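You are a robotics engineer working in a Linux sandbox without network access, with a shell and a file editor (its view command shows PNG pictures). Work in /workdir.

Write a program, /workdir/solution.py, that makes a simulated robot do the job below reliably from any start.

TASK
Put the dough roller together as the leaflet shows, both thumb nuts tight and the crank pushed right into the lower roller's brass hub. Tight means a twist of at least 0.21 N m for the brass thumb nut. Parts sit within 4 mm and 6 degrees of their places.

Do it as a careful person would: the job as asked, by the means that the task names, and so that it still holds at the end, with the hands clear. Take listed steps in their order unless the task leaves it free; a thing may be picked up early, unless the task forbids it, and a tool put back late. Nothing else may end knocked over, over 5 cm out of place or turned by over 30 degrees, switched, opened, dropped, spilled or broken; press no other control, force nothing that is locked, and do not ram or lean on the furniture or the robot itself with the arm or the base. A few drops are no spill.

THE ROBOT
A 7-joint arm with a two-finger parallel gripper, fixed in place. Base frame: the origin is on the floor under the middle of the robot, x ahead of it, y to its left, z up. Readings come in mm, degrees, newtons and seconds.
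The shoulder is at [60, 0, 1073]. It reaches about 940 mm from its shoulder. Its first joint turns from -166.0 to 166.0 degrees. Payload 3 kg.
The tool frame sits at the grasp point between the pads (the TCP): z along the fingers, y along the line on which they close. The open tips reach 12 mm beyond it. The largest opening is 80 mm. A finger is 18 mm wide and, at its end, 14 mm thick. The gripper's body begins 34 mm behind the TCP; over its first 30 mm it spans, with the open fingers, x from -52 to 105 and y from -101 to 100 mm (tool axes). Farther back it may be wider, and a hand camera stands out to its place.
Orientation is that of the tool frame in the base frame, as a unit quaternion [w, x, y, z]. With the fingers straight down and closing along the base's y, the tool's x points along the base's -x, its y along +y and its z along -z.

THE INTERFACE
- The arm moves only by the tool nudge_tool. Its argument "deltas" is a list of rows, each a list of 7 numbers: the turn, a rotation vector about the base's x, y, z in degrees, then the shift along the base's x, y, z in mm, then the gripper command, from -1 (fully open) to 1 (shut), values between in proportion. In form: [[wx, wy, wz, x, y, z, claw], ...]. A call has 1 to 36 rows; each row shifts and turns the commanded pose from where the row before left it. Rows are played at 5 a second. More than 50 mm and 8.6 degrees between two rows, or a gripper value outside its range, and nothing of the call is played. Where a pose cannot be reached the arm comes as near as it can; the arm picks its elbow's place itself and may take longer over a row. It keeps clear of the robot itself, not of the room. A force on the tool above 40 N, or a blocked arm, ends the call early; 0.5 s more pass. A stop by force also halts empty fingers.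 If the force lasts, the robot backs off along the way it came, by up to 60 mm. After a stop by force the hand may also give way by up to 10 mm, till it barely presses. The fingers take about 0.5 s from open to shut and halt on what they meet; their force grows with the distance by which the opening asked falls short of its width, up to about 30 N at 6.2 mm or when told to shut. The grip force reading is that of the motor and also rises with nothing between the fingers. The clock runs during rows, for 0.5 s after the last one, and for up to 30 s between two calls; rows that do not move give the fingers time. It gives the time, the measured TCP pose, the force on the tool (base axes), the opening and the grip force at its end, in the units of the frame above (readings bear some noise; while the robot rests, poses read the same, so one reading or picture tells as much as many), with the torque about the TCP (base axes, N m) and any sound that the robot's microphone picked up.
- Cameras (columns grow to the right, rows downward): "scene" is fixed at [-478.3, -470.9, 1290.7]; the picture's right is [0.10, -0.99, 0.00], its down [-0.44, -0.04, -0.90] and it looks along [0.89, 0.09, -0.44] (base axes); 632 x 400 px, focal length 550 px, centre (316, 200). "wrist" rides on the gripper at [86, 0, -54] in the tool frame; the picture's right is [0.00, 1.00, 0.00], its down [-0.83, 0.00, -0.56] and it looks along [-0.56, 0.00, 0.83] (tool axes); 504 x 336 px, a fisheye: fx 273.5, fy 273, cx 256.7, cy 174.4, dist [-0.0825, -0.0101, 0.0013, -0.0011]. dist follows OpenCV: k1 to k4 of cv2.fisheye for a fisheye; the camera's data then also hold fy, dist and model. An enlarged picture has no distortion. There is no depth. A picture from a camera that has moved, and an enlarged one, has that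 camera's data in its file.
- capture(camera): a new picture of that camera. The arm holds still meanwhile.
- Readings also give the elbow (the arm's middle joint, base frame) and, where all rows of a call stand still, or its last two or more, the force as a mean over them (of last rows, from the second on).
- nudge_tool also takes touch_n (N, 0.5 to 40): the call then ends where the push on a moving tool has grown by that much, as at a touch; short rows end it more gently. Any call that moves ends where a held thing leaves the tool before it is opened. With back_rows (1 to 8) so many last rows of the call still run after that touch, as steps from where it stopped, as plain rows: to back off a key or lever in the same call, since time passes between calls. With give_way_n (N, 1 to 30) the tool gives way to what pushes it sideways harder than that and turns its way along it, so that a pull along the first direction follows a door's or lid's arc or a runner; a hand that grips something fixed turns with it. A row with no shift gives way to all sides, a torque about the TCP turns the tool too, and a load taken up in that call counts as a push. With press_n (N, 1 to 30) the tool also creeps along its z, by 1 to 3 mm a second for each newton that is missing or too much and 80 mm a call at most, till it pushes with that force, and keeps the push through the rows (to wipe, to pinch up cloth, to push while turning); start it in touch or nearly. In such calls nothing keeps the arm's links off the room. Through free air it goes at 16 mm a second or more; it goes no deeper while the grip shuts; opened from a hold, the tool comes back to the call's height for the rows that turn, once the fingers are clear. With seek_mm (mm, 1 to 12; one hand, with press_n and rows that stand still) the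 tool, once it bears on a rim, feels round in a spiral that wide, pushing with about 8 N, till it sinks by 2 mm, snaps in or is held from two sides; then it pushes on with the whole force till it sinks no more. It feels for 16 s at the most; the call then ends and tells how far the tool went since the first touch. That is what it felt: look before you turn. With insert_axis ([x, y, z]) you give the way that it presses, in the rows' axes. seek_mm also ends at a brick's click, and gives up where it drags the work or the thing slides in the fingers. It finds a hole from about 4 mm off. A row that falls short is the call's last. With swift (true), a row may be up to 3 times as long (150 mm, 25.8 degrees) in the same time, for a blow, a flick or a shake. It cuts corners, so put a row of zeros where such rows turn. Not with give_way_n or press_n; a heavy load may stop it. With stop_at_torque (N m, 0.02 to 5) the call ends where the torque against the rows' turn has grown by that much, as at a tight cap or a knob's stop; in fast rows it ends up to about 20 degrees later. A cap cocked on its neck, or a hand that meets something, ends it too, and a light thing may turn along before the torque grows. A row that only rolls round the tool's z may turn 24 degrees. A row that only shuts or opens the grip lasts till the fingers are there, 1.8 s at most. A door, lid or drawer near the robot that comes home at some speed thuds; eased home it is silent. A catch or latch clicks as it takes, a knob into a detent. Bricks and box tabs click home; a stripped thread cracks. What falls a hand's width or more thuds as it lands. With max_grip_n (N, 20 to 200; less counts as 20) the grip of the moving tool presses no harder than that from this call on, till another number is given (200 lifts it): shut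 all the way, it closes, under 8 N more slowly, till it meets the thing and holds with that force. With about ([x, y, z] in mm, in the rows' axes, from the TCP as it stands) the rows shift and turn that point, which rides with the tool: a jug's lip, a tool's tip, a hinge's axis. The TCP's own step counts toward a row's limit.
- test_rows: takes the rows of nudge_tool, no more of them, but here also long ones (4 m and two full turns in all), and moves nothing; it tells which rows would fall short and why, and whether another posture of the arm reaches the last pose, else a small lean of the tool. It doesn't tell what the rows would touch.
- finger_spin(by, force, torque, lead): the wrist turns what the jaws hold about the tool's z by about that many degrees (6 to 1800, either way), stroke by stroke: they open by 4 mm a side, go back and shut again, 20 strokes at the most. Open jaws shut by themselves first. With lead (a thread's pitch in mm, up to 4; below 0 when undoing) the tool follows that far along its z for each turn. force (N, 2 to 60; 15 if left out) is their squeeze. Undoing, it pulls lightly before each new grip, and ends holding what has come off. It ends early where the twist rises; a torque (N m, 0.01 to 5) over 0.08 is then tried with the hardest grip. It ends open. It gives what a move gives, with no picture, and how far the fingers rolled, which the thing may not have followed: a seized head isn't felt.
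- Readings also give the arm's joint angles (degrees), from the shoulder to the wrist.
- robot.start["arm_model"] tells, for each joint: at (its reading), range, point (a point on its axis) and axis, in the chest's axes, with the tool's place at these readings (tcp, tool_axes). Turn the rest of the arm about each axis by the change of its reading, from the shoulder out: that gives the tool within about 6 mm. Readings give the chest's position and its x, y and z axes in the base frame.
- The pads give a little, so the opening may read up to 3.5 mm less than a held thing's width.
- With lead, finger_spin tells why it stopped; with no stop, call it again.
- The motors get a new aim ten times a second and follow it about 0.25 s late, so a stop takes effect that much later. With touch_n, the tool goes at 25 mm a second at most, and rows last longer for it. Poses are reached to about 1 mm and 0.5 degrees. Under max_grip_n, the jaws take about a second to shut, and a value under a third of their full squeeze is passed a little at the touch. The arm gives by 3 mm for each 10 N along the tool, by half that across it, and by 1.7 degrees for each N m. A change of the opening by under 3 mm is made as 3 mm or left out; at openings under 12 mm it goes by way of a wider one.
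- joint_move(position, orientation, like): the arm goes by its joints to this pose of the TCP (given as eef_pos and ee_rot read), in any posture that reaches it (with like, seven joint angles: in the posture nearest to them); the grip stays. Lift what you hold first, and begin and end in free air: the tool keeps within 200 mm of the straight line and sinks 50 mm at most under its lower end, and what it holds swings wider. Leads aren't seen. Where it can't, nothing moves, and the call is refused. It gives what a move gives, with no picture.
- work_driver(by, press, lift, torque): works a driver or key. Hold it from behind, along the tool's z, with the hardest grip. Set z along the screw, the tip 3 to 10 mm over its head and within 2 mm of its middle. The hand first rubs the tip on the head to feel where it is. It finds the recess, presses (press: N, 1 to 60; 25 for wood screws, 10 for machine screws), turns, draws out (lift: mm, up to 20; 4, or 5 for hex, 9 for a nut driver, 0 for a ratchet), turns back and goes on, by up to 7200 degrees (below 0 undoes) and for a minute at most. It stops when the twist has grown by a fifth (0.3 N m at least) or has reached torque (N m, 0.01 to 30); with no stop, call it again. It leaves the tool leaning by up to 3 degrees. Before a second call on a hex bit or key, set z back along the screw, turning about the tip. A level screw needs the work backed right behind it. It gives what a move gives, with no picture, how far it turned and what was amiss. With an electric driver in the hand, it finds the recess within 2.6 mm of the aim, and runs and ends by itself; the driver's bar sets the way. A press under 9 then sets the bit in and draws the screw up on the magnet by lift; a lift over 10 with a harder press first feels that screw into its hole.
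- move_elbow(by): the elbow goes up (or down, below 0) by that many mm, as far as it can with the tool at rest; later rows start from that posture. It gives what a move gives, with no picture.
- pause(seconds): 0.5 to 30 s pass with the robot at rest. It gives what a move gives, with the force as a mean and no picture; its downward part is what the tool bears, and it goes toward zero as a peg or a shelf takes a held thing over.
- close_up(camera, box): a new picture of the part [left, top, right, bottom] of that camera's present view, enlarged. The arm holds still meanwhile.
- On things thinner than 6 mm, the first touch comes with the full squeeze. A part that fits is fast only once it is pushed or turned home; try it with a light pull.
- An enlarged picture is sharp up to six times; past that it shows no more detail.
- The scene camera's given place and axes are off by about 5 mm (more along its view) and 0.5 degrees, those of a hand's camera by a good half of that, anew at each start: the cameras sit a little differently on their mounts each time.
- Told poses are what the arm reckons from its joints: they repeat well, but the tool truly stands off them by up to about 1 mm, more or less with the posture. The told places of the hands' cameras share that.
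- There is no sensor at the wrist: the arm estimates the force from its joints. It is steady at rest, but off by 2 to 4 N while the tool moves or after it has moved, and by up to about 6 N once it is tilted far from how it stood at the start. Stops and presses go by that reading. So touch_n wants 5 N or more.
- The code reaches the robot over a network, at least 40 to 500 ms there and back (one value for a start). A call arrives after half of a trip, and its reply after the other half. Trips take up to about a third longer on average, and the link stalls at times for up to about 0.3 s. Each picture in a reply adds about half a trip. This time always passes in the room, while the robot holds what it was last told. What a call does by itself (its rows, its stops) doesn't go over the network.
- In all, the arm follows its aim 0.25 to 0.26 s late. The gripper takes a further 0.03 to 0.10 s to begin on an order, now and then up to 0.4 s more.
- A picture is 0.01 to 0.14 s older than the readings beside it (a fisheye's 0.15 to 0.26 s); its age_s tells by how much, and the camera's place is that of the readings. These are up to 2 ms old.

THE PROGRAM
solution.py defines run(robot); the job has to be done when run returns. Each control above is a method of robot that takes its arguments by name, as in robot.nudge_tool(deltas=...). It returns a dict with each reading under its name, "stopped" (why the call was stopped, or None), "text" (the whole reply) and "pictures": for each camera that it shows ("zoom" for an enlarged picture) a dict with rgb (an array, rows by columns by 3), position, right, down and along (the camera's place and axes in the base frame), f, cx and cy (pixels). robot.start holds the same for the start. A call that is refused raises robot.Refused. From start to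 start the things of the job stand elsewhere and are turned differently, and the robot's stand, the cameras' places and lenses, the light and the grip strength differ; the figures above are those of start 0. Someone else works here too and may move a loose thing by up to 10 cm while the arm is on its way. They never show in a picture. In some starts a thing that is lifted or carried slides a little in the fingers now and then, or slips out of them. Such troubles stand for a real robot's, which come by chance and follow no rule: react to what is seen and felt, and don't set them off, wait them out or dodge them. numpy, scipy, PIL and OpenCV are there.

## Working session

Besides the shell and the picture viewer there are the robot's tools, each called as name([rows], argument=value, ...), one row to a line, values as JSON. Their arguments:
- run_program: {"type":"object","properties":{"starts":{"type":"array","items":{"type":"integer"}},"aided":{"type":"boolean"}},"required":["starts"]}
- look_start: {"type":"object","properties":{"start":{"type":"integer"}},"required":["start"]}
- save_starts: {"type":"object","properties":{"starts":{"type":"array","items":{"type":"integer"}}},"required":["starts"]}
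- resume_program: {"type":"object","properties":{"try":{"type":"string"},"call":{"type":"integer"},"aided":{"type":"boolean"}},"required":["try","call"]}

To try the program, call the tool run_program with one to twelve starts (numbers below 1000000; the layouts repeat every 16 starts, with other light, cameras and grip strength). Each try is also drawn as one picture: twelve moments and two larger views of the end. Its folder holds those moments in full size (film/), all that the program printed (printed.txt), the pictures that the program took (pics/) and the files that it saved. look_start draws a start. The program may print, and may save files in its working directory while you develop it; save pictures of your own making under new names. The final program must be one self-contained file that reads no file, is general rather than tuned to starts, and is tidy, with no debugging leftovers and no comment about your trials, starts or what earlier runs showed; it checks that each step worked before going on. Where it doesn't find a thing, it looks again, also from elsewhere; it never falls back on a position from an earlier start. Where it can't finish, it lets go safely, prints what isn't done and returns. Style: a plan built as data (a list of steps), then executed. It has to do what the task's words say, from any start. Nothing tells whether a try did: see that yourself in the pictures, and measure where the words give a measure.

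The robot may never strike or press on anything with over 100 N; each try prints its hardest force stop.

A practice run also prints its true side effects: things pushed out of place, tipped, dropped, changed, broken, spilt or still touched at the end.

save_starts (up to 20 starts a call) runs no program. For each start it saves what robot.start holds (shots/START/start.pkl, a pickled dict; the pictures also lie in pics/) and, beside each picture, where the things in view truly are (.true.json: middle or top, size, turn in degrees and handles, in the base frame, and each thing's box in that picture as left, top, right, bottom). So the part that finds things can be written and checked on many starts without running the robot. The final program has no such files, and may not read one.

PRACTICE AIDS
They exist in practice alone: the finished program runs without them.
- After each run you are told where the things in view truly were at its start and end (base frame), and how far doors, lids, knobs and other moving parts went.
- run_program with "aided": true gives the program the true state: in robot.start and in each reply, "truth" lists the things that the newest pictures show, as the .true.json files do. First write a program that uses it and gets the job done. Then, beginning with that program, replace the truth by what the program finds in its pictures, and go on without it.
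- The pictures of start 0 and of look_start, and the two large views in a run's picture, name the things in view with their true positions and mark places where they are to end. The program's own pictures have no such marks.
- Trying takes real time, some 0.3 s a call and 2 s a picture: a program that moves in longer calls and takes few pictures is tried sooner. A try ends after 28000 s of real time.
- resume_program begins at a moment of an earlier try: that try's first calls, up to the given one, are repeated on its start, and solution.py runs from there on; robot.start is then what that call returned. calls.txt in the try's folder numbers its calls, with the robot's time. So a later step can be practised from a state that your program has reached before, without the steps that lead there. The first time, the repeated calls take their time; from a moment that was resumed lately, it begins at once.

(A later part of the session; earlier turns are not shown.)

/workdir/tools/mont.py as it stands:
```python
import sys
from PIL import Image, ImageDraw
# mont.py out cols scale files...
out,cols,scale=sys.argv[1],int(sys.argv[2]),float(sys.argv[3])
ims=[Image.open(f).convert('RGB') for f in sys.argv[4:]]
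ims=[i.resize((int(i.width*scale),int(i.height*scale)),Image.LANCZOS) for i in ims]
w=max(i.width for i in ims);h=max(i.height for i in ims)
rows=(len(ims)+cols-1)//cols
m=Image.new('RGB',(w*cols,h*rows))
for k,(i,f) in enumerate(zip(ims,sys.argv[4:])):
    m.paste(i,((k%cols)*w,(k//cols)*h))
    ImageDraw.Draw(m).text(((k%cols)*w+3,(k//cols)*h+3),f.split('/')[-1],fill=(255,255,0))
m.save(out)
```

run_program(starts=[126,127,128,129,130,131,132,133,134,135,136,137])

```text
start 126: the program ran to its end; ended at 2027 s after 920 calls; force stops 0; side effects: none; picture: runs/043_start126/film.png
truly, at the start (base frame, mm): dough roller frame middle [315.0, 470.0, 831.0], turned -161.0 degrees; steel flour pan middle [580.0, 401.0, 750.0], turned -42.0 degrees; cream bearing block middle [65.0, 517.0, 763.0], turned -180.0 degrees; cream bearing block middle [4.0, 638.0, 763.0], turned -91.0 degrees; cream bearing block middle [96.0, 638.0, 763.0], turned -133.0 degrees; cream bearing block middle [369.0, 700.0, 763.0], turned -152.0 degrees; black pressure pad middle [138.0, 552.0, 748.0], turned 112.0 degrees; black pressure pad middle [3.0, 570.0, 748.0], turned -137.0 degrees; drive roller middle [168.0, 722.0, 768.0], turned -41.0 degrees; plain roller middle [207.0, 786.0, 768.0], turned -41.0 degrees; green bridge plate middle [702.0, 242.0, 752.0], turned -137.0 degrees; crank with a red handle middle [442.0, 280.0, 748.0], turned -19.0 degrees; brass thumb nut middle [487.0, 118.0, 748.0], turned 128.0 degrees; brass thumb nut middle [591.0, 52.0, 748.0], turned 167.0 degrees
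truly, at the end (base frame, mm): dough roller frame middle [315.0, 469.0, 831.0], turned -161.0 degrees; steel flour pan middle [314.0, 469.0, 773.0], turned 19.0 degrees; cream bearing block middle [395.0, 497.0, 814.0], turned 19.0 degrees; cream bearing block middle [234.0, 441.0, 814.0], turned 19.0 degrees; cream bearing block middle [234.0, 441.0, 861.0], turned -161.0 degrees; black pressure pad middle [234.0, 441.0, 892.0], turned -161.0 degrees; drive roller middle [303.0, 466.0, 830.0], turned -161.0 degrees; plain roller middle [313.0, 468.0, 877.0], turned 19.0 degrees; green bridge plate middle [314.0, 468.0, 913.0], turned -161.0 degrees; crank with a red handle middle [180.0, 423.0, 802.0], turned -162.0 degrees; brass thumb nut middle [386.0, 521.0, 915.0], turned -35.0 degrees; brass thumb nut middle [243.0, 417.0, 915.0], turned 178.0 degrees
first lower bearing block: the bearing block can't be fitted the way it is held
second lower bearing block: the bearing block is not where it was
second upper bearing block: the bearing block slipped out of the fingers
second upper bearing block: the bearing block slipped out of the fingers
second upper bearing block: the bearing block slipped out of the fingers
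The dough roller is put together.

start 127: the program ran to its end; ended at 1373 s after 752 calls; force stops 0; side effects: none; picture: runs/043_start127/film.png
truly, at the start (base frame, mm): dough roller frame middle [502.0, 110.0, 831.0], turned -161.0 degrees; steel flour pan middle [628.0, -85.0, 750.0], turned 166.0 degrees; cream bearing block middle [348.0, 283.0, 763.0], turned 82.0 degrees; cream bearing block middle [463.0, 435.0, 763.0], turned 92.0 degrees; cream bearing block middle [669.0, 164.0, 763.0], turned 60.0 degrees; cream bearing block middle [473.0, 266.0, 763.0], turned -167.0 degrees; black pressure pad middle [692.0, 252.0, 748.0], turned -132.0 degrees; black pressure pad middle [722.0, 382.0, 748.0], turned 136.0 degrees; drive roller middle [549.0, 381.0, 768.0], turned -93.0 degrees; plain roller middle [624.0, 390.0, 768.0], turned -93.0 degrees; green bridge plate middle [480.0, -165.0, 752.0], turned -90.0 degrees; crank with a red handle middle [370.0, -95.0, 748.0], turned 58.0 degrees; brass thumb nut middle [385.0, -187.0, 748.0], turned -92.0 degrees; brass thumb nut middle [357.0, -240.0, 748.0], turned 29.0 degrees; wooden roller cradle middle [586.0, 392.0, 755.0], turned -93.0 degrees
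truly, at the end (base frame, mm): dough roller frame middle [501.0, 110.0, 831.0], turned -161.0 degrees; steel flour pan middle [501.0, 109.0, 773.0], turned 19.0 degrees; cream bearing block middle [421.0, 81.0, 861.0], turned -161.0 degrees; cream bearing block middle [422.0, 81.0, 814.0], turned 19.0 degrees; cream bearing block middle [582.0, 138.0, 861.0], turned 19.0 degrees; cream bearing block middle [582.0, 138.0, 814.0], turned 20.0 degrees; black pressure pad middle [422.0, 81.0, 893.0], turned -160.0 degrees; drive roller middle [491.0, 106.0, 830.0], turned -160.0 degrees; plain roller middle [502.0, 110.0, 877.0], turned -161.0 degrees; green bridge plate middle [503.0, 109.0, 913.0], turned 20.0 degrees; crank with a red handle middle [368.0, 65.0, 802.0], turned -162.0 degrees; brass thumb nut middle [573.0, 162.0, 915.0], turned -75.0 degrees; brass thumb nut middle [430.0, 57.0, 915.0], turned -165.0 degrees
The dough roller is put together.

start 128: the program ran to its end; ended at 740 s after 327 calls; force stops 1, the hardest at 40 N; side effects: none; picture: runs/043_start128/film.png
truly, at the start (base frame, mm): dough roller frame middle [481.0, -386.0, 831.0], turned -129.0 degrees; steel flour pan middle [358.0, -618.0, 750.0], turned -169.0 degrees; cream bearing block middle [546.0, -159.0, 763.0], turned 107.0 degrees; cream bearing block middle [392.0, -132.0, 763.0], turned 51.0 degrees; cream bearing block middle [547.0, -65.0, 763.0], turned 126.0 degrees; cream bearing block middle [622.0, -83.0, 763.0], turned 170.0 degrees; black pressure pad middle [384.0, -277.0, 748.0], turned 144.0 degrees; black pressure pad middle [470.0, -56.0, 748.0], turned -122.0 degrees; drive roller middle [645.0, -158.0, 768.0], turned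 -134.0 degrees; plain roller middle [707.0, -200.0, 768.0], turned -134.0 degrees; green bridge plate middle [236.0, -534.0, 752.0], turned -138.0 degrees; crank with a red handle middle [292.0, -342.0, 748.0], turned 127.0 degrees; brass thumb nut middle [203.0, -421.0, 748.0], turned -36.0 degrees; brass thumb nut middle [147.0, -516.0, 748.0], turned 116.0 degrees; wooden roller cradle middle [679.0, -174.0, 755.0], turned -134.0 degrees
truly, at the end (base frame, mm): dough roller frame middle [481.0, -386.0, 831.0], turned -129.0 degrees; steel flour pan middle [480.0, -386.0, 773.0], turned 51.0 degrees; cream bearing block middle [427.0, -452.0, 861.0], turned 51.0 degrees; cream bearing block middle [535.0, -319.0, 861.0], turned 50.0 degrees; cream bearing block middle [428.0, -452.0, 814.0], turned -129.0 degrees; cream bearing block middle [535.0, -320.0, 814.0], turned 51.0 degrees; black pressure pad middle [418.0, -548.0, 753.0], turned -62.0 degrees; black pressure pad middle [431.0, -449.0, 902.0], turned 15.0 degrees; drive roller middle [474.0, -395.0, 830.0], turned -129.0 degrees; plain roller middle [481.0, -385.0, 877.0], turned -129.0 degrees; green bridge plate middle [236.0, -534.0, 752.0], turned -138.0 degrees; crank with a red handle middle [292.0, -342.0, 748.0], turned 127.0 degrees; brass thumb nut middle [203.0, -421.0, 748.0], turned -36.0 degrees; brass thumb nut middle [147.0, -516.0, 748.0], turned 116.0 degrees; leaflet middle [739.0, -519.0, 873.0], turned -130.0 degrees
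second lower bearing block: the bearing block is not where it was
second upper bearing block: the bearing block slipped out of the fingers
first pressure pad: the pressure pad slipped out of the fingers
first pressure pad: the arm was stopped on its way
first pressure pad: the arm was stopped on its way
first pressure pad: the arm was stopped on its way
first pressure pad: the arm was stopped on its way
first pressure pad: the arm was stopped on its way
first pressure pad: the arm was stopped on its way
first pressure pad: the arm was stopped on its way
the arm was stopped on its way
Not done: first pressure pad; second pressure pad; bridge plate; first thumb nut; second thumb nut; run both thumb nuts down; tighten both thumb nuts; measure the frame again; crank into the brass hub

start 129: the program ran to its end; ended at 1401 s after 813 calls; force stops 0; side effects: none; picture: runs/043_start129/film.png
truly, at the start (base frame, mm): dough roller frame middle [403.0, 382.0, 831.0], turned -31.0 degrees; steel flour pan middle [628.0, 249.0, 750.0], turned -11.0 degrees; cream bearing block middle [252.0, 303.0, 763.0], turned 172.0 degrees; cream bearing block middle [154.0, 306.0, 763.0], turned 19.0 degrees; cream bearing block middle [293.0, 260.0, 763.0], turned 80.0 degrees; cream bearing block middle [58.0, 414.0, 763.0], turned 143.0 degrees; black pressure pad middle [191.0, 405.0, 748.0], turned 71.0 degrees; black pressure pad middle [108.0, 462.0, 748.0], turned 67.0 degrees; drive roller middle [227.0, 581.0, 768.0], turned -57.0 degrees; plain roller middle [282.0, 633.0, 768.0], turned -57.0 degrees; green bridge plate middle [527.0, 152.0, 752.0], turned -45.0 degrees; crank with a red handle middle [364.0, 167.0, 748.0], turned -67.0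 degrees; brass thumb nut middle [440.0, 14.0, 748.0], turned -27.0 degrees; brass thumb nut middle [507.0, -19.0, 748.0], turned 44.0 degrees
truly, at the end (base frame, mm): dough roller frame middle [402.0, 382.0, 831.0], turned -30.0 degrees; steel flour pan middle [402.0, 381.0, 773.0], turned -30.0 degrees; cream bearing block middle [328.0, 424.0, 814.0], turned 150.0 degrees; cream bearing block middle [328.0, 424.0, 861.0], turned -30.0 degrees; cream bearing block middle [476.0, 339.0, 861.0], turned -30.0 degrees; cream bearing block middle [476.0, 339.0, 814.0], turned -30.0 degrees; black pressure pad middle [328.0, 424.0, 892.0], turned 150.0 degrees; black pressure pad middle [476.0, 339.0, 893.0], turned -30.0 degrees; drive roller middle [412.0, 376.0, 830.0], turned -30.0 degrees; plain roller middle [403.0, 381.0, 877.0], turned -30.0 degrees; green bridge plate middle [401.0, 382.0, 913.0], turned 150.0 degrees; crank with a red handle middle [525.0, 312.0, 802.0], turned -31.0 degrees; brass thumb nut middle [316.0, 402.0, 915.0], turned 65.0 degrees; brass thumb nut middle [489.0, 362.0, 915.0], turned -138.0 degrees; leaflet middle [611.0, 585.0, 873.0], turned -52.0 degrees
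flour pan onto the base: the flour pan does not sit in the fingers as it did
The dough roller is put together.

start 130: the program ran to its end; ended at 2014 s after 909 calls; force stops 0; side effects: none; picture: runs/043_start130/film.png
truly, at the start (base frame, mm): dough roller frame middle [414.0, 541.0, 831.0], turned -45.0 degrees; steel flour pan middle [732.0, 488.0, 750.0], turned -123.0 degrees; cream bearing block middle [257.0, 487.0, 763.0], turned -12.0 degrees; cream bearing block middle [127.0, 698.0, 763.0], turned 2.0 degrees; cream bearing block middle [389.0, 732.0, 763.0], turned -64.0 degrees; cream bearing block middle [477.0, 669.0, 763.0], turned 2.0 degrees; black pressure pad middle [110.0, 584.0, 748.0], turned 69.0 degrees; black pressure pad middle [223.0, 617.0, 748.0], turned 14.0 degrees; drive roller middle [194.0, 774.0, 768.0], turned -54.0 degrees; plain roller middle [247.0, 827.0, 768.0], turned -54.0 degrees; green bridge plate middle [552.0, 303.0, 752.0], turned -40.0 degrees; crank with a red handle middle [321.0, 397.0, 748.0], turned -120.0 degrees; brass thumb nut middle [570.0, 167.0, 748.0], turned -52.0 degrees; brass thumb nut middle [753.0, 256.0, 748.0], turned -33.0 degrees; wooden roller cradle middle [216.0, 805.0, 755.0], turned -54.0 degrees
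truly, at the end (base frame, mm): dough roller frame middle [413.0, 541.0, 831.0], turned -45.0 degrees; steel flour pan middle [415.0, 539.0, 773.0], turned -45.0 degrees; cream bearing block middle [353.0, 601.0, 814.0], turned -44.0 degrees; cream bearing block middle [473.0, 481.0, 814.0], turned -45.0 degrees; cream bearing block middle [474.0, 481.0, 861.0], turned -45.0 degrees; cream bearing block middle [353.0, 601.0, 861.0], turned 135.0 degrees; black pressure pad middle [473.0, 481.0, 892.0], turned -45.0 degrees; black pressure pad middle [352.0, 601.0, 893.0], turned -45.0 degrees; drive roller middle [421.0, 533.0, 830.0], turned -45.0 degrees; plain roller middle [412.0, 541.0, 877.0], turned -45.0 degrees; green bridge plate middle [413.0, 542.0, 913.0], turned -45.0 degrees; crank with a red handle middle [513.0, 440.0, 802.0], turned -46.0 degrees; brass thumb nut middle [492.0, 499.0, 915.0], turned 149.0 degrees; brass thumb nut middle [334.0, 582.0, 915.0], turned -132.0 degrees
second lower bearing block: the bearing block is not where it was
first upper bearing block: the bearing block slipped out of the fingers
first upper bearing block: the bearing block slipped out of the fingers
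second thumb nut: the thumb nut slipped out of the fingers
The dough roller is put together.

start 131: the program ran to its end; ended at 1299 s after 612 calls; force stops 0; side effects: none; picture: runs/043_start131/film.png
truly, at the start (base frame, mm): dough roller frame middle [385.0, 435.0, 831.0], turned -42.0 degrees; steel flour pan middle [653.0, 356.0, 750.0], turned -41.0 degrees; cream bearing block middle [120.0, 439.0, 763.0], turned -96.0 degrees; cream bearing block middle [24.0, 566.0, 763.0], turned -130.0 degrees; cream bearing block middle [487.0, 520.0, 763.0], turned -128.0 degrees; cream bearing block middle [289.0, 316.0, 763.0], turned -153.0 degrees; black pressure pad middle [233.0, 368.0, 748.0], turned -156.0 degrees; black pressure pad middle [178.0, 416.0, 748.0], turned 28.0 degrees; drive roller middle [190.0, 632.0, 768.0], turned -51.0 degrees; plain roller middle [240.0, 688.0, 768.0], turned -51.0 degrees; green bridge plate middle [556.0, 206.0, 752.0], turned -41.0 degrees; crank with a red handle middle [415.0, 179.0, 748.0], turned -137.0 degrees; brass thumb nut middle [516.0, 129.0, 748.0], turned 7.0 degrees; brass thumb nut middle [609.0, 47.0, 748.0], turned -145.0 degrees
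truly, at the end (base frame, mm): dough roller frame middle [384.0, 435.0, 831.0], turned -42.0 degrees; steel flour pan middle [384.0, 435.0, 773.0], turned 138.0 degrees; cream bearing block middle [321.0, 493.0, 814.0], turned -42.0 degrees; cream bearing block middle [447.0, 379.0, 814.0], turned -42.0 degrees; cream bearing block middle [321.0, 492.0, 861.0], turned 138.0 degrees; cream bearing block middle [447.0, 378.0, 861.0], turned -42.0 degrees; black pressure pad middle [447.0, 378.0, 893.0], turned -42.0 degrees; drive roller middle [392.0, 428.0, 830.0], turned -42.0 degrees; plain roller middle [384.0, 435.0, 877.0], turned -42.0 degrees; green bridge plate middle [384.0, 437.0, 913.0], turned 138.0 degrees; crank with a red handle middle [488.0, 339.0, 802.0], turned -44.0 degrees; brass thumb nut middle [304.0, 473.0, 915.0], turned 80.0 degrees; brass thumb nut middle [465.0, 397.0, 915.0], turned -38.0 degrees
The dough roller is put together.

start 132: the program ran to its end; ended at 2271 s after 1019 calls; force stops 0; side effects: none; picture: runs/043_start132/film.png
truly, at the start (base frame, mm): dough roller frame middle [396.0, 528.0, 831.0], turned -57.0 degrees; steel flour pan middle [754.0, 415.0, 750.0], turned 177.0 degrees; cream bearing block middle [243.0, 398.0, 763.0], turned -90.0 degrees; cream bearing block middle [137.0, 482.0, 763.0], turned -148.0 degrees; cream bearing block middle [12.0, 618.0, 763.0], turned -21.0 degrees; cream bearing block middle [81.0, 636.0, 763.0], turned -105.0 degrees; black pressure pad middle [209.0, 507.0, 748.0], turned 82.0 degrees; black pressure pad middle [7.0, 706.0, 748.0], turned -152.0 degrees; drive roller middle [222.0, 728.0, 768.0], turned -53.0 degrees; plain roller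 middle [273.0, 783.0, 768.0], turned -53.0 degrees; green bridge plate middle [548.0, 287.0, 752.0], turned -27.0 degrees; crank with a red handle middle [403.0, 257.0, 748.0], turned 137.0 degrees; brass thumb nut middle [506.0, 164.0, 748.0], turned -52.0 degrees; brass thumb nut middle [651.0, 134.0, 748.0], turned -23.0 degrees
truly, at the end (base frame, mm): dough roller frame middle [395.0, 528.0, 831.0], turned -57.0 degrees; steel flour pan middle [395.0, 527.0, 773.0], turned 124.0 degrees; cream bearing block middle [442.0, 457.0, 814.0], turned 124.0 degrees; cream bearing block middle [348.0, 599.0, 814.0], turned 123.0 degrees; cream bearing block middle [443.0, 457.0, 861.0], turned -56.0 degrees; cream bearing block middle [348.0, 599.0, 861.0], turned -57.0 degrees; black pressure pad middle [348.0, 599.0, 892.0], turned -56.0 degrees; black pressure pad middle [442.0, 456.0, 893.0], turned 124.0 degrees; drive roller middle [402.0, 518.0, 830.0], turned -57.0 degrees; plain roller middle [396.0, 527.0, 877.0], turned -56.0 degrees; green bridge plate middle [395.0, 528.0, 913.0], turned 124.0 degrees; crank with a red handle middle [385.0, 219.0, 748.0], turned 151.0 degrees; brass thumb nut middle [327.0, 584.0, 915.0], turned -28.0 degrees; brass thumb nut middle [464.0, 471.0, 915.0], turned -178.0 degrees
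first thumb nut: the fingers did not close on the thumb nut as they should
second thumb nut: the thumb nut slipped out of the fingers
crank into the brass hub: the crank slipped out of the fingers
crank into the brass hub: no crank is to be seen
crank into the brass hub: no crank is to be seen
crank into the brass hub: no crank is to be seen
crank into the brass hub: no crank is to be seen
crank into the brass hub: no crank is to be seen
crank into the brass hub: no crank is to be seen
crank into the brass hub: no crank is to be seen
Not done: crank into the brass hub

start 133: the program ran to its end; ended at 1526 s after 867 calls; force stops 0; side effects: none; picture: runs/043_start133/film.png
truly, at the start (base frame, mm): dough roller frame middle [332.0, 382.0, 831.0], turned -44.0 degrees; steel flour pan middle [510.0, 226.0, 750.0], turned 132.0 degrees; cream bearing block middle [140.0, 439.0, 763.0], turned -143.0 degrees; cream bearing block middle [387.0, 596.0, 763.0], turned -142.0 degrees; cream bearing block middle [425.0, 548.0, 763.0], turned 174.0 degrees; cream bearing block middle [33.0, 441.0, 763.0], turned 98.0 degrees; black pressure pad middle [187.0, 552.0, 748.0], turned -50.0 degrees; black pressure pad middle [127.0, 595.0, 748.0], turned -131.0 degrees; drive roller middle [179.0, 665.0, 768.0], turned -53.0 degrees; plain roller middle [231.0, 720.0, 768.0], turned -53.0 degrees; green bridge plate middle [432.0, 119.0, 752.0], turned -53.0 degrees; crank with a red handle middle [277.0, 229.0, 748.0], turned -169.0 degrees; brass thumb nut middle [605.0, 95.0, 748.0], turned -14.0 degrees; brass thumb nut middle [639.0, 28.0, 748.0], turned -127.0 degrees; wooden roller cradle middle [200.0, 697.0, 755.0], turned -53.0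 degrees
truly, at the end (base frame, mm): dough roller frame middle [331.0, 382.0, 831.0], turned -44.0 degrees; steel flour pan middle [332.0, 382.0, 773.0], turned -44.0 degrees; cream bearing block middle [393.0, 324.0, 814.0], turned -44.0 degrees; cream bearing block middle [270.0, 441.0, 861.0], turned 136.0 degrees; cream bearing block middle [270.0, 441.0, 814.0], turned 136.0 degrees; cream bearing block middle [393.0, 323.0, 861.0], turned -44.0 degrees; black pressure pad middle [270.0, 441.0, 893.0], turned -43.0 degrees; black pressure pad middle [393.0, 323.0, 892.0], turned 136.0 degrees; drive roller middle [339.0, 374.0, 830.0], turned -44.0 degrees; plain roller middle [330.0, 383.0, 877.0], turned -44.0 degrees; green bridge plate middle [331.0, 383.0, 913.0], turned -44.0 degrees; crank with a red handle middle [434.0, 284.0, 802.0], turned -45.0 degrees; brass thumb nut middle [252.0, 422.0, 915.0], turned 13.0 degrees; brass thumb nut middle [411.0, 342.0, 915.0], turned -101.0 degrees
second thumb nut: the thumb nut slipped out of the fingers
crank into the brass hub: the crank slipped out of the fingers
The dough roller is put together.

start 134: the program ran to its end; ended at 1487 s after 848 calls; force stops 0; side effects: none; picture: runs/043_start134/film.png
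truly, at the start (base frame, mm): dough roller frame middle [459.0, 430.0, 831.0], turned 49.0 degrees; steel flour pan middle [827.0, 334.0, 750.0], turned -47.0 degrees; cream bearing block middle [237.0, 573.0, 763.0], turned -73.0 degrees; cream bearing block middle [191.0, 670.0, 763.0], turned -66.0 degrees; cream bearing block middle [96.0, 684.0, 763.0], turned -143.0 degrees; cream bearing block middle [535.0, 581.0, 763.0], turned 54.0 degrees; black pressure pad middle [230.0, 489.0, 748.0], turned 29.0 degrees; black pressure pad middle [380.0, 536.0, 748.0], turned -114.0 degrees; drive roller middle [368.0, 640.0, 768.0], turned -46.0 degrees; plain roller middle [413.0, 700.0, 768.0], turned -46.0 degrees; green bridge plate middle [720.0, 160.0, 752.0], turned 126.0 degrees; crank with a red handle middle [582.0, 295.0, 748.0], turned -161.0 degrees; brass thumb nut middle [477.0, 218.0, 748.0], turned -24.0 degrees; brass thumb nut middle [558.0, 195.0, 748.0], turned 115.0 degrees
truly, at the end (base frame, mm): dough roller frame middle [459.0, 429.0, 831.0], turned 48.0 degrees; steel flour pan middle [458.0, 429.0, 773.0], turned -132.0 degrees; cream bearing block middle [515.0, 493.0, 861.0], turned -132.0 degrees; cream bearing block middle [402.0, 366.0, 814.0], turned -132.0 degrees; cream bearing block middle [515.0, 493.0, 814.0], turned 48.0 degrees; cream bearing block middle [402.0, 366.0, 861.0], turned 48.0 degrees; black pressure pad middle [515.0, 493.0, 893.0], turned 48.0 degrees; black pressure pad middle [402.0, 366.0, 892.0], turned 48.0 degrees; drive roller middle [466.0, 438.0, 830.0], turned 48.0 degrees; plain roller middle [458.0, 429.0, 877.0], turned -132.0 degrees; green bridge plate middle [458.0, 429.0, 913.0], turned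 -132.0 degrees; crank with a red handle middle [554.0, 534.0, 802.0], turned 47.0 degrees; brass thumb nut middle [422.0, 349.0, 915.0], turned 161.0 degrees; brass thumb nut middle [496.0, 510.0, 915.0], turned 176.0 degrees; leaflet middle [686.0, 689.0, 873.0], turned -43.0 degrees; wooden roller cradle middle [383.0, 672.0, 755.0], turned -47.0 degrees
plain roller: the plain roller slipped out of the fingers
second pressure pad: the pressure pad slipped out of the fingers
The dough roller is put together.

start 135: the program ran to its end; ended at 1387 s after 764 calls; force stops 0; side effects: none; picture: runs/043_start135/film.png
truly, at the start (base frame, mm): dough roller frame middle [348.0, 360.0, 831.0], turned -51.0 degrees; steel flour pan middle [659.0, 253.0, 750.0], turned -46.0 degrees; cream bearing block middle [309.0, 202.0, 763.0], turned 164.0 degrees; cream bearing block middle [455.0, 468.0, 763.0], turned -4.0 degrees; cream bearing block middle [219.0, 290.0, 763.0], turned -180.0 degrees; cream bearing block middle [386.0, 569.0, 763.0], turned -102.0 degrees; black pressure pad middle [145.0, 388.0, 748.0], turned 154.0 degrees; black pressure pad middle [40.0, 562.0, 748.0], turned 19.0 degrees; drive roller middle [170.0, 571.0, 768.0], turned -32.0 degrees; plain roller middle [200.0, 640.0, 768.0], turned -32.0 degrees; green bridge plate middle [538.0, 177.0, 752.0], turned -44.0 degrees; crank with a red handle middle [395.0, 140.0, 748.0], turned 19.0 degrees; brass thumb nut middle [521.0, 54.0, 748.0], turned 83.0 degrees; brass thumb nut middle [598.0, -22.0, 748.0], turned 151.0 degrees; wooden roller cradle middle [179.0, 608.0, 755.0], turned -32.0 degrees
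truly, at the end (base frame, mm): dough roller frame middle [347.0, 360.0, 831.0], turned -51.0 degrees; steel flour pan middle [348.0, 359.0, 773.0], turned 130.0 degrees; cream bearing block middle [293.0, 426.0, 861.0], turned 129.0 degrees; cream bearing block middle [294.0, 425.0, 814.0], turned -51.0 degrees; cream bearing block middle [401.0, 294.0, 861.0], turned -51.0 degrees; cream bearing block middle [401.0, 294.0, 814.0], turned -50.0 degrees; black pressure pad middle [293.0, 426.0, 893.0], turned 129.0 degrees; black pressure pad middle [401.0, 295.0, 893.0], turned -52.0 degrees; drive roller middle [355.0, 351.0, 830.0], turned -50.0 degrees; plain roller middle [347.0, 359.0, 877.0], turned -50.0 degrees; green bridge plate middle [347.0, 361.0, 913.0], turned 130.0 degrees; crank with a red handle middle [433.0, 247.0, 802.0], turned -52.0 degrees; brass thumb nut middle [273.0, 409.0, 915.0], turned 127.0 degrees; brass thumb nut middle [421.0, 311.0, 915.0], turned -177.0 degrees
The dough roller is put together.

start 136: the program ran to its end; ended at 1371 s after 768 calls; force stops 0; side effects: none; picture: runs/043_start136/film.png
truly, at the start (base frame, mm): dough roller frame middle [430.0, 446.0, 831.0], turned 136.0 degrees; steel flour pan middle [778.0, 283.0, 750.0], turned -64.0 degrees; cream bearing block middle [462.0, 571.0, 763.0], turned -60.0 degrees; cream bearing block middle [191.0, 498.0, 763.0], turned -95.0 degrees; cream bearing block middle [349.0, 348.0, 763.0], turned 8.0 degrees; cream bearing block middle [309.0, 388.0, 763.0], turned -52.0 degrees; black pressure pad middle [239.0, 568.0, 748.0], turned -59.0 degrees; black pressure pad middle [241.0, 468.0, 748.0], turned -114.0 degrees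; drive roller middle [258.0, 655.0, 768.0], turned -43.0 degrees; plain roller middle [299.0, 718.0, 768.0], turned -43.0 degrees; green bridge plate middle [571.0, 247.0, 752.0], turned -41.0 degrees; crank with a red handle middle [428.0, 202.0, 748.0], turned -45.0 degrees; brass thumb nut middle [567.0, 92.0, 748.0], turned -59.0 degrees; brass thumb nut middle [716.0, 127.0, 748.0], turned -121.0 degrees; wooden roller cradle middle [273.0, 690.0, 755.0], turned -43.0 degrees
truly, at the end (base frame, mm): dough roller frame middle [430.0, 446.0, 831.0], turned 136.0 degrees; steel flour pan middle [431.0, 445.0, 773.0], turned -44.0 degrees; cream bearing block middle [491.0, 387.0, 814.0], turned 136.0 degrees; cream bearing block middle [370.0, 505.0, 814.0], turned -44.0 degrees; cream bearing block middle [369.0, 505.0, 861.0], turned -44.0 degrees; black pressure pad middle [369.0, 505.0, 892.0], turned 136.0 degrees; drive roller middle [422.0, 454.0, 830.0], turned 136.0 degrees; plain roller middle [430.0, 444.0, 877.0], turned -44.0 degrees; green bridge plate middle [430.0, 445.0, 912.0], turned 136.0 degrees; crank with a red handle middle [329.0, 545.0, 802.0], turned 134.0 degrees; brass thumb nut middle [351.0, 486.0, 915.0], turned -25.0 degrees; brass thumb nut middle [509.0, 405.0, 915.0], turned -8.0 degrees; wooden roller cradle middle [275.0, 692.0, 755.0], turned -43.0 degrees
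first thumb nut: the fingers did not close on the thumb nut as they should
The dough roller is put together.

start 137: the program ran to its end; ended at 1381 s after 600 calls; force stops 0; side effects: none; picture: runs/043_start137/film.png
truly, at the start (base frame, mm): dough roller frame middle [646.0, 84.0, 831.0], turned -105.0 degrees; steel flour pan middle [727.0, -146.0, 750.0], turned 79.0 degrees; cream bearing block middle [507.0, -44.0, 763.0], turned -114.0 degrees; cream bearing block middle [521.0, 390.0, 763.0], turned 28.0 degrees; cream bearing block middle [783.0, 146.0, 763.0], turned 16.0 degrees; cream bearing block middle [428.0, 188.0, 763.0], turned -158.0 degrees; black pressure pad middle [508.0, 490.0, 748.0], turned 95.0 degrees; black pressure pad middle [522.0, 259.0, 748.0], turned -35.0 degrees; drive roller middle [666.0, 388.0, 768.0], turned -107.0 degrees; plain roller middle [741.0, 378.0, 768.0], turned -107.0 degrees; green bridge plate middle [566.0, -196.0, 752.0], turned -84.0 degrees; crank with a red handle middle [471.0, 42.0, 748.0], turned -150.0 degrees; brass thumb nut middle [454.0, -107.0, 748.0], turned -100.0 degrees; brass thumb nut middle [532.0, -342.0, 748.0], turned 179.0 degrees
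truly, at the end (base frame, mm): dough roller frame middle [646.0, 84.0, 831.0], turned -105.0 degrees; steel flour pan middle [646.0, 84.0, 773.0], turned -105.0 degrees; cream bearing block middle [668.0, 167.0, 814.0], turned -105.0 degrees; cream bearing block middle [624.0, 3.0, 814.0], turned -105.0 degrees; cream bearing block middle [668.0, 167.0, 861.0], turned 75.0 degrees; cream bearing block middle [623.0, 2.0, 861.0], turned 74.0 degrees; black pressure pad middle [623.0, 2.0, 893.0], turned -106.0 degrees; black pressure pad middle [669.0, 167.0, 893.0], turned -105.0 degrees; drive roller middle [642.0, 74.0, 830.0], turned -105.0 degrees; plain roller middle [646.0, 83.0, 877.0], turned -105.0 degrees; green bridge plate middle [646.0, 85.0, 913.0], turned 75.0 degrees; crank with a red handle middle [606.0, -51.0, 802.0], turned -107.0 degrees; brass thumb nut middle [643.0, 173.0, 915.0], turned 148.0 degrees; brass thumb nut middle [648.0, -5.0, 915.0], turned -29.0 degrees
second lower bearing block: the bearing block is not where it was
The dough roller is put together.
```

```bash
cd /workdir; sed -n '/STEP.*first pressure pad/,$p' runs/043_start128/log.txt | cut -c1-220 | head -90
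```

```text
 893 STEP #272 first pressure pad t 615.4 J [-60   7  12 116  -2  57 -98]
 894   take pressure pad [467.6 -55.1 747.9] cost 0.5 open 40.2 lean 4
 902     sight pressure pad o31 sup 0.94 n 339 d [ 0.9 -0.7  0.1  0.   0.   0. ] at [468.5 -55.8 748. ] 58 up [-0.  0.  1.]
 912   took True gap 24.6
 923     stop #286 e held thing left the tool; the commanded pose is now the measured one [426.3, -450.5, 968.1] F [-1.5, 1.5, 1.1] gap 0.0
 923   TROUBLE #286 insert the pressure pad slipped out of the fingers
 923   look_again
 982     measure_frame frame o32 sup 0.82 n 2000 d [ 0.5 -0.4  0.6 -0.   0.  -0.4]
 982     fit frame sup 0.82 n 2000 d [ 0. -0.  0. -0. -0.  0.]
 982     fit frame sup 0.82 n 2000 d [ 0. -0.  0. -0. -0. -0.]
 984   detect bridge plate (array([ 234.9, -532.1,  751. ]), 'up', array([0., 0., 1.]), 2.5)
 986     refine cradle o0 sup 0.56 n 2000 d [ 3.9 -0.1 -0.3  0.   0.  -1.5] at [ 677.1 -172.6  755.3] 46 up [0. 0. 1.]
 986   detect cradle (array([ 677.1, -172.6,  755.3]), 'up', array([0., 0., 1.]), 4.0)
 987   detect crank (array([ 289.5, -340.9,  748.3]), 'up', array([-0.,  0.,  1.]), 2.5)
 988   detect pressure pad (array([ 381.2, -275.7,  748.1]), 'up', array([0., 0., 1.]), 2.5)
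 988     refine pressure pad o0 sup 0.44 n 263 d [ 0.4  4.7  0.  -0.  -0.  17.3] at [ 543.4 -359.4  767.9] 62 up [-0. -0.  1.]
 989     refine pressure pad o0 sup 0.47 n 357 d [-5.8 -8.4 -0.   0.  -0.  87.2] at [ 473.2 -468.5  767.9] 132 up [ 0. -0.  1.]
 990     refine pressure pad o0 sup 0.00 n 0 d [0. 0. 0. 0. 0. 0.] at [ 539.  -364.1  747.9] 45 up [0. 0. 1.]
 991   detect pressure pad (array([ 543.4, -359.4,  767.9]), 'up', array([-0., -0.,  1.]), 6.0)
 991   detect thumb nut (array([ 201.1, -419.1,  748.5]), 'up', array([0., 0., 1.]), 2.5)
 992   detect thumb nut (array([ 146.1, -514.6,  748.4]), 'up', array([0., 0., 1.]), 2.5)
 992   take pressure pad [ 381.2 -275.7  748.1] cost 0.0 open 40.2 lean 0
1003     sight pressure pad o33 sup 0.99 n 339 d [ 1.8 -0.2 -0.1  0.   0.   0.7] at [ 383. -276.  748.] -35 up [-0. -0.  1.]
1008   took True gap 24.6
1018     stop #323 s are from after the stop); the commanded pose is now the measured one [429.5, -452.7, 932.8] F [-1.9, -0.3, 4.1] gap 24.8
1018   TROUBLE #323 insert the arm was stopped on its way
1018   put_down
1018   TROUBLE #323 put_down the arm was stopped on its way
1018   put_down
1018   TROUBLE #323 put_down the arm was stopped on its way
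1018   put_down
1018   TROUBLE #323 put_down the arm was stopped on its way
1018   put_down
1018   TROUBLE #323 put_down the arm was stopped on its way
1018   put_down
1018   TROUBLE #323 put_down the arm was stopped on its way
1018   put_down
1018   TROUBLE #323 put_down the arm was stopped on its way
1018   put_down
1018   TROUBLE #323 put_down the arm was stopped on its way
1021     stop #324 ommanded pose now lies on the row's line, as far along as the tool got [429.8, -452.2, 932.8] F [-1.7, 0.1, 5.1] gap 24.8
1025 END
```

```bash
cd /workdir && sed -n '/STEP.*crank into/,$p' runs/043_start132/log.txt | cut -c1-220 | head -70; cat src/35_survey.py
```

```text
2152 STEP #706 crank into the brass hub t 1489.2 J [  67    5   -9  125  -17   28 -145]
2160     fit socket sup 0.90 n 790 d [-0.5  0.1 -0.2  7.7 -0.1 -0.1]
2161     fit socket sup 0.94 n 790 d [-0.5  0.  -0.2 15.2 -0.1 -0. ]
2161     fit socket sup 0.94 n 784 d [-0.5 -0.  -0.2  3.  -0.   0. ]
2161     fit socket sup 0.93 n 784 d [ -0.5  -0.1  -0.2 -10.2  -0.    0. ]
2161     fit socket sup 0.93 n 787 d [ -0.5  -0.1  -0.2 -16.3  -0.1   0. ]
2161     fit socket sup 0.88 n 790 d [-0.5 -0.2 -0.1 -0.  -0.1  0.1]
2161   socket [124.7  -0.1  89.1 -14.8  -0.1   0. ]
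2161   take crank [402.8 255.  747.7] cost 0.0 open 31.0 lean 0
2167     sight crank o58 sup 0.81 n 500 d [ 0.7  1.5 -0.2 -0.   0.  -0.4] at [403.5 256.5 747.6] 137 up [-0.  0.  1.]
2176   TROUBLE #723 take the crank slipped out of the fingers
2176   look_again
2184     joint_move #728 [  9.  -9.   0. 126.   0.  63.  -0.] -> [10.0, -9.1, -0.5, 126.2, -0.1, 62.5, 0.0] None
2192     joint_move #734 [ 72.  -9.   0. 126.   0.  63.   0.] -> [69.0, -8.8, 2.5, 125.8, 0.6, 63.3, -0.3] None
2230     measure_frame frame o59 sup 0.81 n 1481 d [-0.2  0.1  0.1  0.  -0.  -0.1]
2230     fit frame sup 0.81 n 1480 d [-0.  0. -0.  0. -0. -0.]
2230     fit frame sup 0.80 n 1481 d [ 0.  0.  0.  0. -0.  0.]
2232     refine cradle o0 sup 0.60 n 1963 d [ 2.7  0.  -0.2  0.   0.   2. ] at [243.9 761.9 755.3] -52 up [-0. -0.  1.]
2232   detect cradle (array([243.9, 761.9, 755.3]), 'up', array([-0., -0.,  1.]), 4.0)
2232   detect crank None
2238     check_seat crank o60 sup 0.43 n 247 d [-6.1 -1.  -0.  61.7  0.  -0.1]
2243     check_seat crank o61 sup 0.28 n 779 d [-5.7  0.2  0.9 58.5 -0.1  0.4]
2248     check_seat crank o62 sup 0.27 n 1243 d [-8.6 -0.4  0.8 58.1  0.2 -0.2]
2255     fit socket sup 0.89 n 787 d [ 0.  -0.3  0.2  8.2 -0.1 -0.1]
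2255     fit socket sup 0.94 n 790 d [ 0.1 -0.3  0.3 16.3 -0.1 -0. ]
2255     fit socket sup 0.94 n 784 d [ 0.1 -0.2  0.4  2.4 -0.1 -0. ]
2255     fit socket sup 0.94 n 784 d [ 0.1 -0.1  0.4 -9.9 -0.1 -0. ]
2255     fit socket sup 0.92 n 784 d [  0.    0.    0.4 -17.7  -0.1   0. ]
2255     fit socket sup 0.88 n 790 d [ 0.   0.1  0.4  0.9 -0.1  0.1]
2255   socket [125.3  -0.1  89.7  -9.9  -0.1  -0. ]
2255   TROUBLE #765 put_in no crank is to be seen
2255   look_again
2304     measure_frame frame o63 sup 0.79 n 1485 d [-0.5 -0.   0.1  0.  -0.   0. ]
2304     fit frame sup 0.78 n 1480 d [-0.   0.   0.1  0.  -0.   0. ]
2305     fit frame sup 0.78 n 1480 d [ 0.  0. -0.  0. -0. -0.]
2307     refine cradle o0 sup 0.57 n 1836 d [ 2.7 -0.2 -0.1  0.   0.  -6.1] at [243.9 761.7 755.4] 128 up [0. 0. 1.]
2307   detect cradle (array([243.9, 761.7, 755.4]), 'up', array([0., 0., 1.]), 4.0)
2308     refine crank o0 sup 0.32 n 1946 d [-11.  -12.   -0.   -0.    0.    8.1] at [388.  207.3 747.9] -85 up [ 0.  0. -1.]
2308   detect crank (array([388. , 207.3, 747.9]), 'up', array([ 0.,  0., -1.]), 6.0)
2320     fit socket sup 0.88 n 790 d [-0.  -0.5  0.4  7.9 -0.   0.1]
2320     fit socket sup 0.93 n 790 d [ 0.2 -0.4  0.5 16.5  0.   0.1]
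2320     fit socket sup 0.93 n 784 d [ 0.2 -0.3  0.6  3.   0.1  0.1]
2320     fit socket sup 0.93 n 787 d [ 0.2 -0.1  0.7 -9.5  0.1  0.1]
2320     fit socket sup 0.91 n 784 d [  0.    0.1   0.6 -15.7   0.1   0.1]
2320     fit socket sup 0.87 n 787 d [-0.   0.2  0.6  0.9  0.1  0.1]
2320   socket [125.4  -0.1  90.  -13.5   0.1   0.1]
2320   inspect #797 crank [388.  207.3 747.9]
2333     inspect crank o64 sup 0.18 n 1500 d [  8.4  14.9  20.3  17.9 -17.1   6.6] at [374.  197.5 739.6] -89 up [-0. -0. -1.]
2334   detect crank None
2334   inspected False [ 399.1  235.   760.1 -108.5  111.     0.8]
2334   TROUBLE #803 put_in no crank is to be seen
2334   look_again
2338     joint_move #806 [  30.   -9.    0.  126.    0.   63. -150.] -> [30.3, -9.0, -0.1, 126.0, 0.0, 62.7, -150.0] None
2355     joint_move #816 [ 87.  -9.   0. 126.   0.  63.  -0.] -> [85.0, -9.0, 2.5, 126.0, 0.5, 63.0, -0.5] None
2389     joint_move #829 [ 63.  -9.   0. 126.   0.  63.  60.] -> [61.0, -9.1, 2.2, 126.1, 0.5, 62.8, 59.4] None
2406     measure_frame frame o65 sup 0.77 n 1508 d [ 0.4  0.4  0.5  0.  -0.  -0.1]
2406     fit frame sup 0.77 n 1507 d [-0.   0.   0.1  0.  -0.   0. ]
2407     fit frame sup 0.77 n 1507 d [ 0.  0. -0.  0. -0. -0.]
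2408     refine cradle o0 sup 0.57 n 1655 d [ 3.5 -0.2 -0.1  0.   0.   1.9] at [244.7 761.8 755.3] -52 up [-0.  0.  1.]
2409   detect cradle (array([244.7, 761.8, 755.3]), 'up', array([-0.,  0.,  1.]), 4.0)
2409     refine crank o0 sup 0.40 n 2000 d [12.2  9.6  0.   0.  -0.   2.3] at [352.3 213.8 748. ] 60 up [ 0.  0. -1.]
2409   detect crank (array([352.3, 213.8, 748. ]), 'up', array([ 0.,  0., -1.]), 6.0)
2421     fit socket sup 0.90 n 787 d [-0.  -0.1  0.1  8.5 -0.1 -0.1]
2421     fit socket sup 0.94 n 787 d [ 0.1 -0.1  0.1 15.9 -0.1 -0. ]
2421     fit socket sup 0.93 n 784 d [ 0.1 -0.1  0.1  2.8 -0.1  0. ]
2421     fit socket sup 0.94 n 784 d [ 0.1 -0.   0.1 -9.3 -0.1  0. ]
2421     fit socket sup 0.93 n 784 d [  0.   -0.    0.2 -17.   -0.2   0. ]
2422     fit socket sup 0.88 n 790 d [-0.   0.   0.2  1.4 -0.2  0.1]
2422   socket [125.3  -0.   89.4  -9.3  -0.1   0. ]
2422   inspect #840 crank [352.3 213.8 748. ]


# ---------------------------------------------------------------- finding things by their colours

TABLE, WOOD, GREEN, PALE, BRASS, BLACK, RED, TAKEN = range(8)
# log(red / green), log(green / blue) and log(brightness) as against the table's, then their spreads
TINTS = np.array([(0, 0, 0, 0.07, 0.05, 0.4), (-0.19, 0.28, 0.15, 0.08, 0.09, 0.4), (-0.82, 0.04, -0.2, 0.16, 0.1, 0.4),
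                  (-0.37, -0.04, 0.35, 0.08, 0.06, 0.28), (-0.12, 0.85, -0.1, 0.15, 0.22, 0.5),
                  (-0.38, -0.11, -0.48, 0.09, 0.05, 0.22), (0.42, 0, 0, 0.12, 0.07, 0.4)], np.float32)
TABLE_TINT = (0.45, 0.15)
SMALL = 35.0                             # the colours of a thing with a smaller radius don't tell how it is turned


def colours_of(rgb):
    """For each pixel, how likely each of the colours is."""
    red, green, blue = np.log(cv2.GaussianBlur(rgb.astype(np.float32), (0, 0), 0.8) + 6).transpose(2, 0, 1)
    tints = np.dstack([red - green, green - blue, (red + green + blue) / 3])
    table = np.array([*TABLE_TINT, 4.6])
    for window in (0.14, 0.1, 0.07, 0.05):
        chosen = tints[(abs(tints[..., :2] - table[:2]) < window).all(2)]
        table = np.median(chosen, axis=0) if len(chosen) > 1500 else table
    misfit = ((((tints - table)[:, :, None] - TINTS[:, :3]) / TINTS[:, 3:]) ** 2).sum(3)
    odds = (1 + misfit / 6) ** -5
    odds = np.dstack([odds, np.full(red.shape, 1e-3)])
    return (odds / odds.sum(2, keepdims=True)).astype(np.float32)


def places_within(corners, step, margin=0.0):
    """The points of a level grid that lie inside a convex outline."""
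    places = lattice(np.ptp(corners, axis=0) / 2, step) + (corners.min(0) + corners.max(0)) / 2
    sides = ConvexHull(corners).equations
    return places[(places @ sides[:, :2].T + sides[:, 2]).max(1) < -margin]


class Survey:
    """Wide pictures of the table, in which one thing after another is found and then blanked out."""

    def __init__(self, views, table, shoulder):
        self.views, self.table = views, table
        self.colours = [colours_of(view.rgb) for view in views]
        for view, colours in zip(views, self.colours):
            rows, columns = np.indices(colours.shape[:2])
            colours[np.hypot(columns - view.middle[0], rows - view.middle[1]) > 0.93 * view.focal[0]] = 0
            colours[view.silhouette(*view.covers[0], 8) | (rows > 0.88 * len(rows))] = 0
            colours[[0, -1]] = colours[:, [0, -1]] = 0
        cells = lattice((1000, 1000), 10) + shoulder[:2]
        mask = self.share(self.at_height(cells)[:, None], [TABLE]).reshape(201, 201) > 0.6
        _, labels, sizes, _ = cv2.connectedComponentsWithStats(cv2.erode(mask.astype(np.uint8), None))
        top = cells[labels.ravel() == 1 + sizes[1:, -1].argmax()] if mask.sum() > 400 else cells
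        self.ground, self.shoulder = top[ConvexHull(top).vertices], shoulder

    def at_height(self, places):
        return np.insert(places, 2, self.table, axis=-1)

    def share(self, points, colours):
        """For each set of points, the share that the pictures show in one of these colours. Near views count more."""
        found, seen = 0.0, 0.0
        for view, shown in zip(self.views, self.colours):
            columns, rows = np.moveaxis(np.clip(view.project(points) + 0.5, 0, view.size - 1).astype(int), -1, 0)
            mean = shown[rows, columns].mean(1) * view.scale(points.mean(1))[:, None] ** 3
            found, seen = found + mean[:, colours].sum(1), seen + mean.sum(1)
        return found / (seen + 0.03)

    def blank(self, thing):
        """Takes a found thing out of the pictures."""
        own = [colour for colour, _ in thing.kind.looks]
        others = ~np.isin(range(8), own) & (TABLE not in own)
        for view, shown in zip(self.views, self.colours):
            covered = view.silhouette(thing.shape, thing.pose, 2)
            kept = shown * others
            # Another colour only counts as something else in front of the thing where it fills a patch.
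            patch = cv2.morphologyEx(kept.sum(2), cv2.MORPH_OPEN, np.ones((7, 7))) > 0.6
            gone = covered & ~patch
            shown[gone] = 0.3 * shown[gone].sum(1, keepdims=True) * np.eye(8)[TAKEN]

    def guesses(self, kind, rest):
        """Up to three poses on the table at which a kind's colours match, as (score, pose), the best first."""
        colours, shape = [colour for colour, _ in kind.looks], kind.shape
        middle = carry(rest, kind.looks[0][1]).mean(0)
        rest, step = shift(*(-middle * (1, 1, 0))) @ rest, np.clip(shape.radius / 12, 4, 10)
        main = carry(rest, kind.looks[0][1])
        footprint, ways = carry(rest, shape.corners) * (1, 1, 0), ring(2, (0, 0), 1, 0, 8)
        rim = footprint[(footprint @ ways.T).argmax(0)] + 8 * ways
        rim = np.vstack([rim, (rim + np.roll(rim, 1, 0)) / 2])
        places = self.at_height(places_within(self.ground, step, shape.radius / 3 - 10))
        places = places[np.linalg.norm(places - self.shoulder, axis=1) < REACH + shape.radius]
        showing = places[self.share(places[:, None] + middle[2] * Z, colours[:1]) > 0.25]
        hollow = np.linalg.norm(main[:, :2], axis=1).min()
        places = places[KDTree(showing).query(places, distance_upper_bound=hollow + 1)[0] < np.inf]
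        yaws = np.arange(0, 360, np.degrees(2 * step / shape.radius)) if shape.radius > SMALL else (0, 45)
        rows = [np.zeros((0, 5))]
        for yaw in yaws if len(places) else ():
            turned = turn(yaw * Z)
            rough = self.share(places[:, None] + carry(turned, thinned(main, 6)), colours[:1])
            chosen = places[np.argsort(-rough)[:400]]
            if TABLE in colours:
                rough *= self.share(places[:, None] + carry(turned @ rest, kind.looks[-1][1][::3]), [TABLE])
                chosen = places[np.argsort(-rough)[:100]]
            inside = [self.share(chosen[:, None] + carry(turned @ rest, points), [colour])
                      for colour, points in kind.looks]
            outside = self.share(chosen[:, None] + carry(turned, rim), colours[:1]) * (TABLE not in colours)
            scores = np.prod(inside, axis=0) ** (1 / len(inside)) * (1 - 0.8 * outside)
            rows.append(np.c_[scores, np.full(len(chosen), yaw), chosen][scores > 0.35])
        rows, found = np.vstack(rows), []
        while len(rows) and len(found) < 3:
            score, yaw, *place = rows[rows[:, 0].argmax()]
            found.append((score, shift(*place) @ turn(yaw * Z) @ rest))
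            rows = rows[np.linalg.norm(rows[:, 2:] - place, axis=1) > 15 + shape.radius / 4]
        return found
```

```bash
cd /workdir && ls runs/043_start132/pics | sed -n '$p'; ls runs/043_start132/*inspect* ; python3 tools/mont.py /tmp/m.jpg 3 1 runs/043_start132/o058*.jpg runs/043_start132/o064*.jpg runs/043_start132/o066*.jpg; ls runs/043_start128/pics | tail -8; ls runs/043_start128/film; tail -5 runs/043_start128/calls.txt
```

```text
999_wrist.png
runs/043_start132/o064_inspect_crank.jpg
runs/043_start132/o066_inspect_crank.jpg
runs/043_start132/o072_inspect_crank.jpg
runs/043_start132/o074_inspect_crank.jpg
350_zoom.json
350_zoom.png
352_zoom.json
352_zoom.png
354_zoom.json
354_zoom.png
358_zoom.json
358_zoom.png
00_0s.png
01_22s.png
02_56s.png
03_116s.png
04_158s.png
05_200s.png
06_236s.png
07_312s.png
08_395s.png
09_491s.png
10_610s.png
11_740s.png
323 735.0 s nudge_tool
324 736.3 s nudge_tool
325 737.4 s nudge_tool
326 738.5 s nudge_tool
327 740.4 s nudge_tool
```

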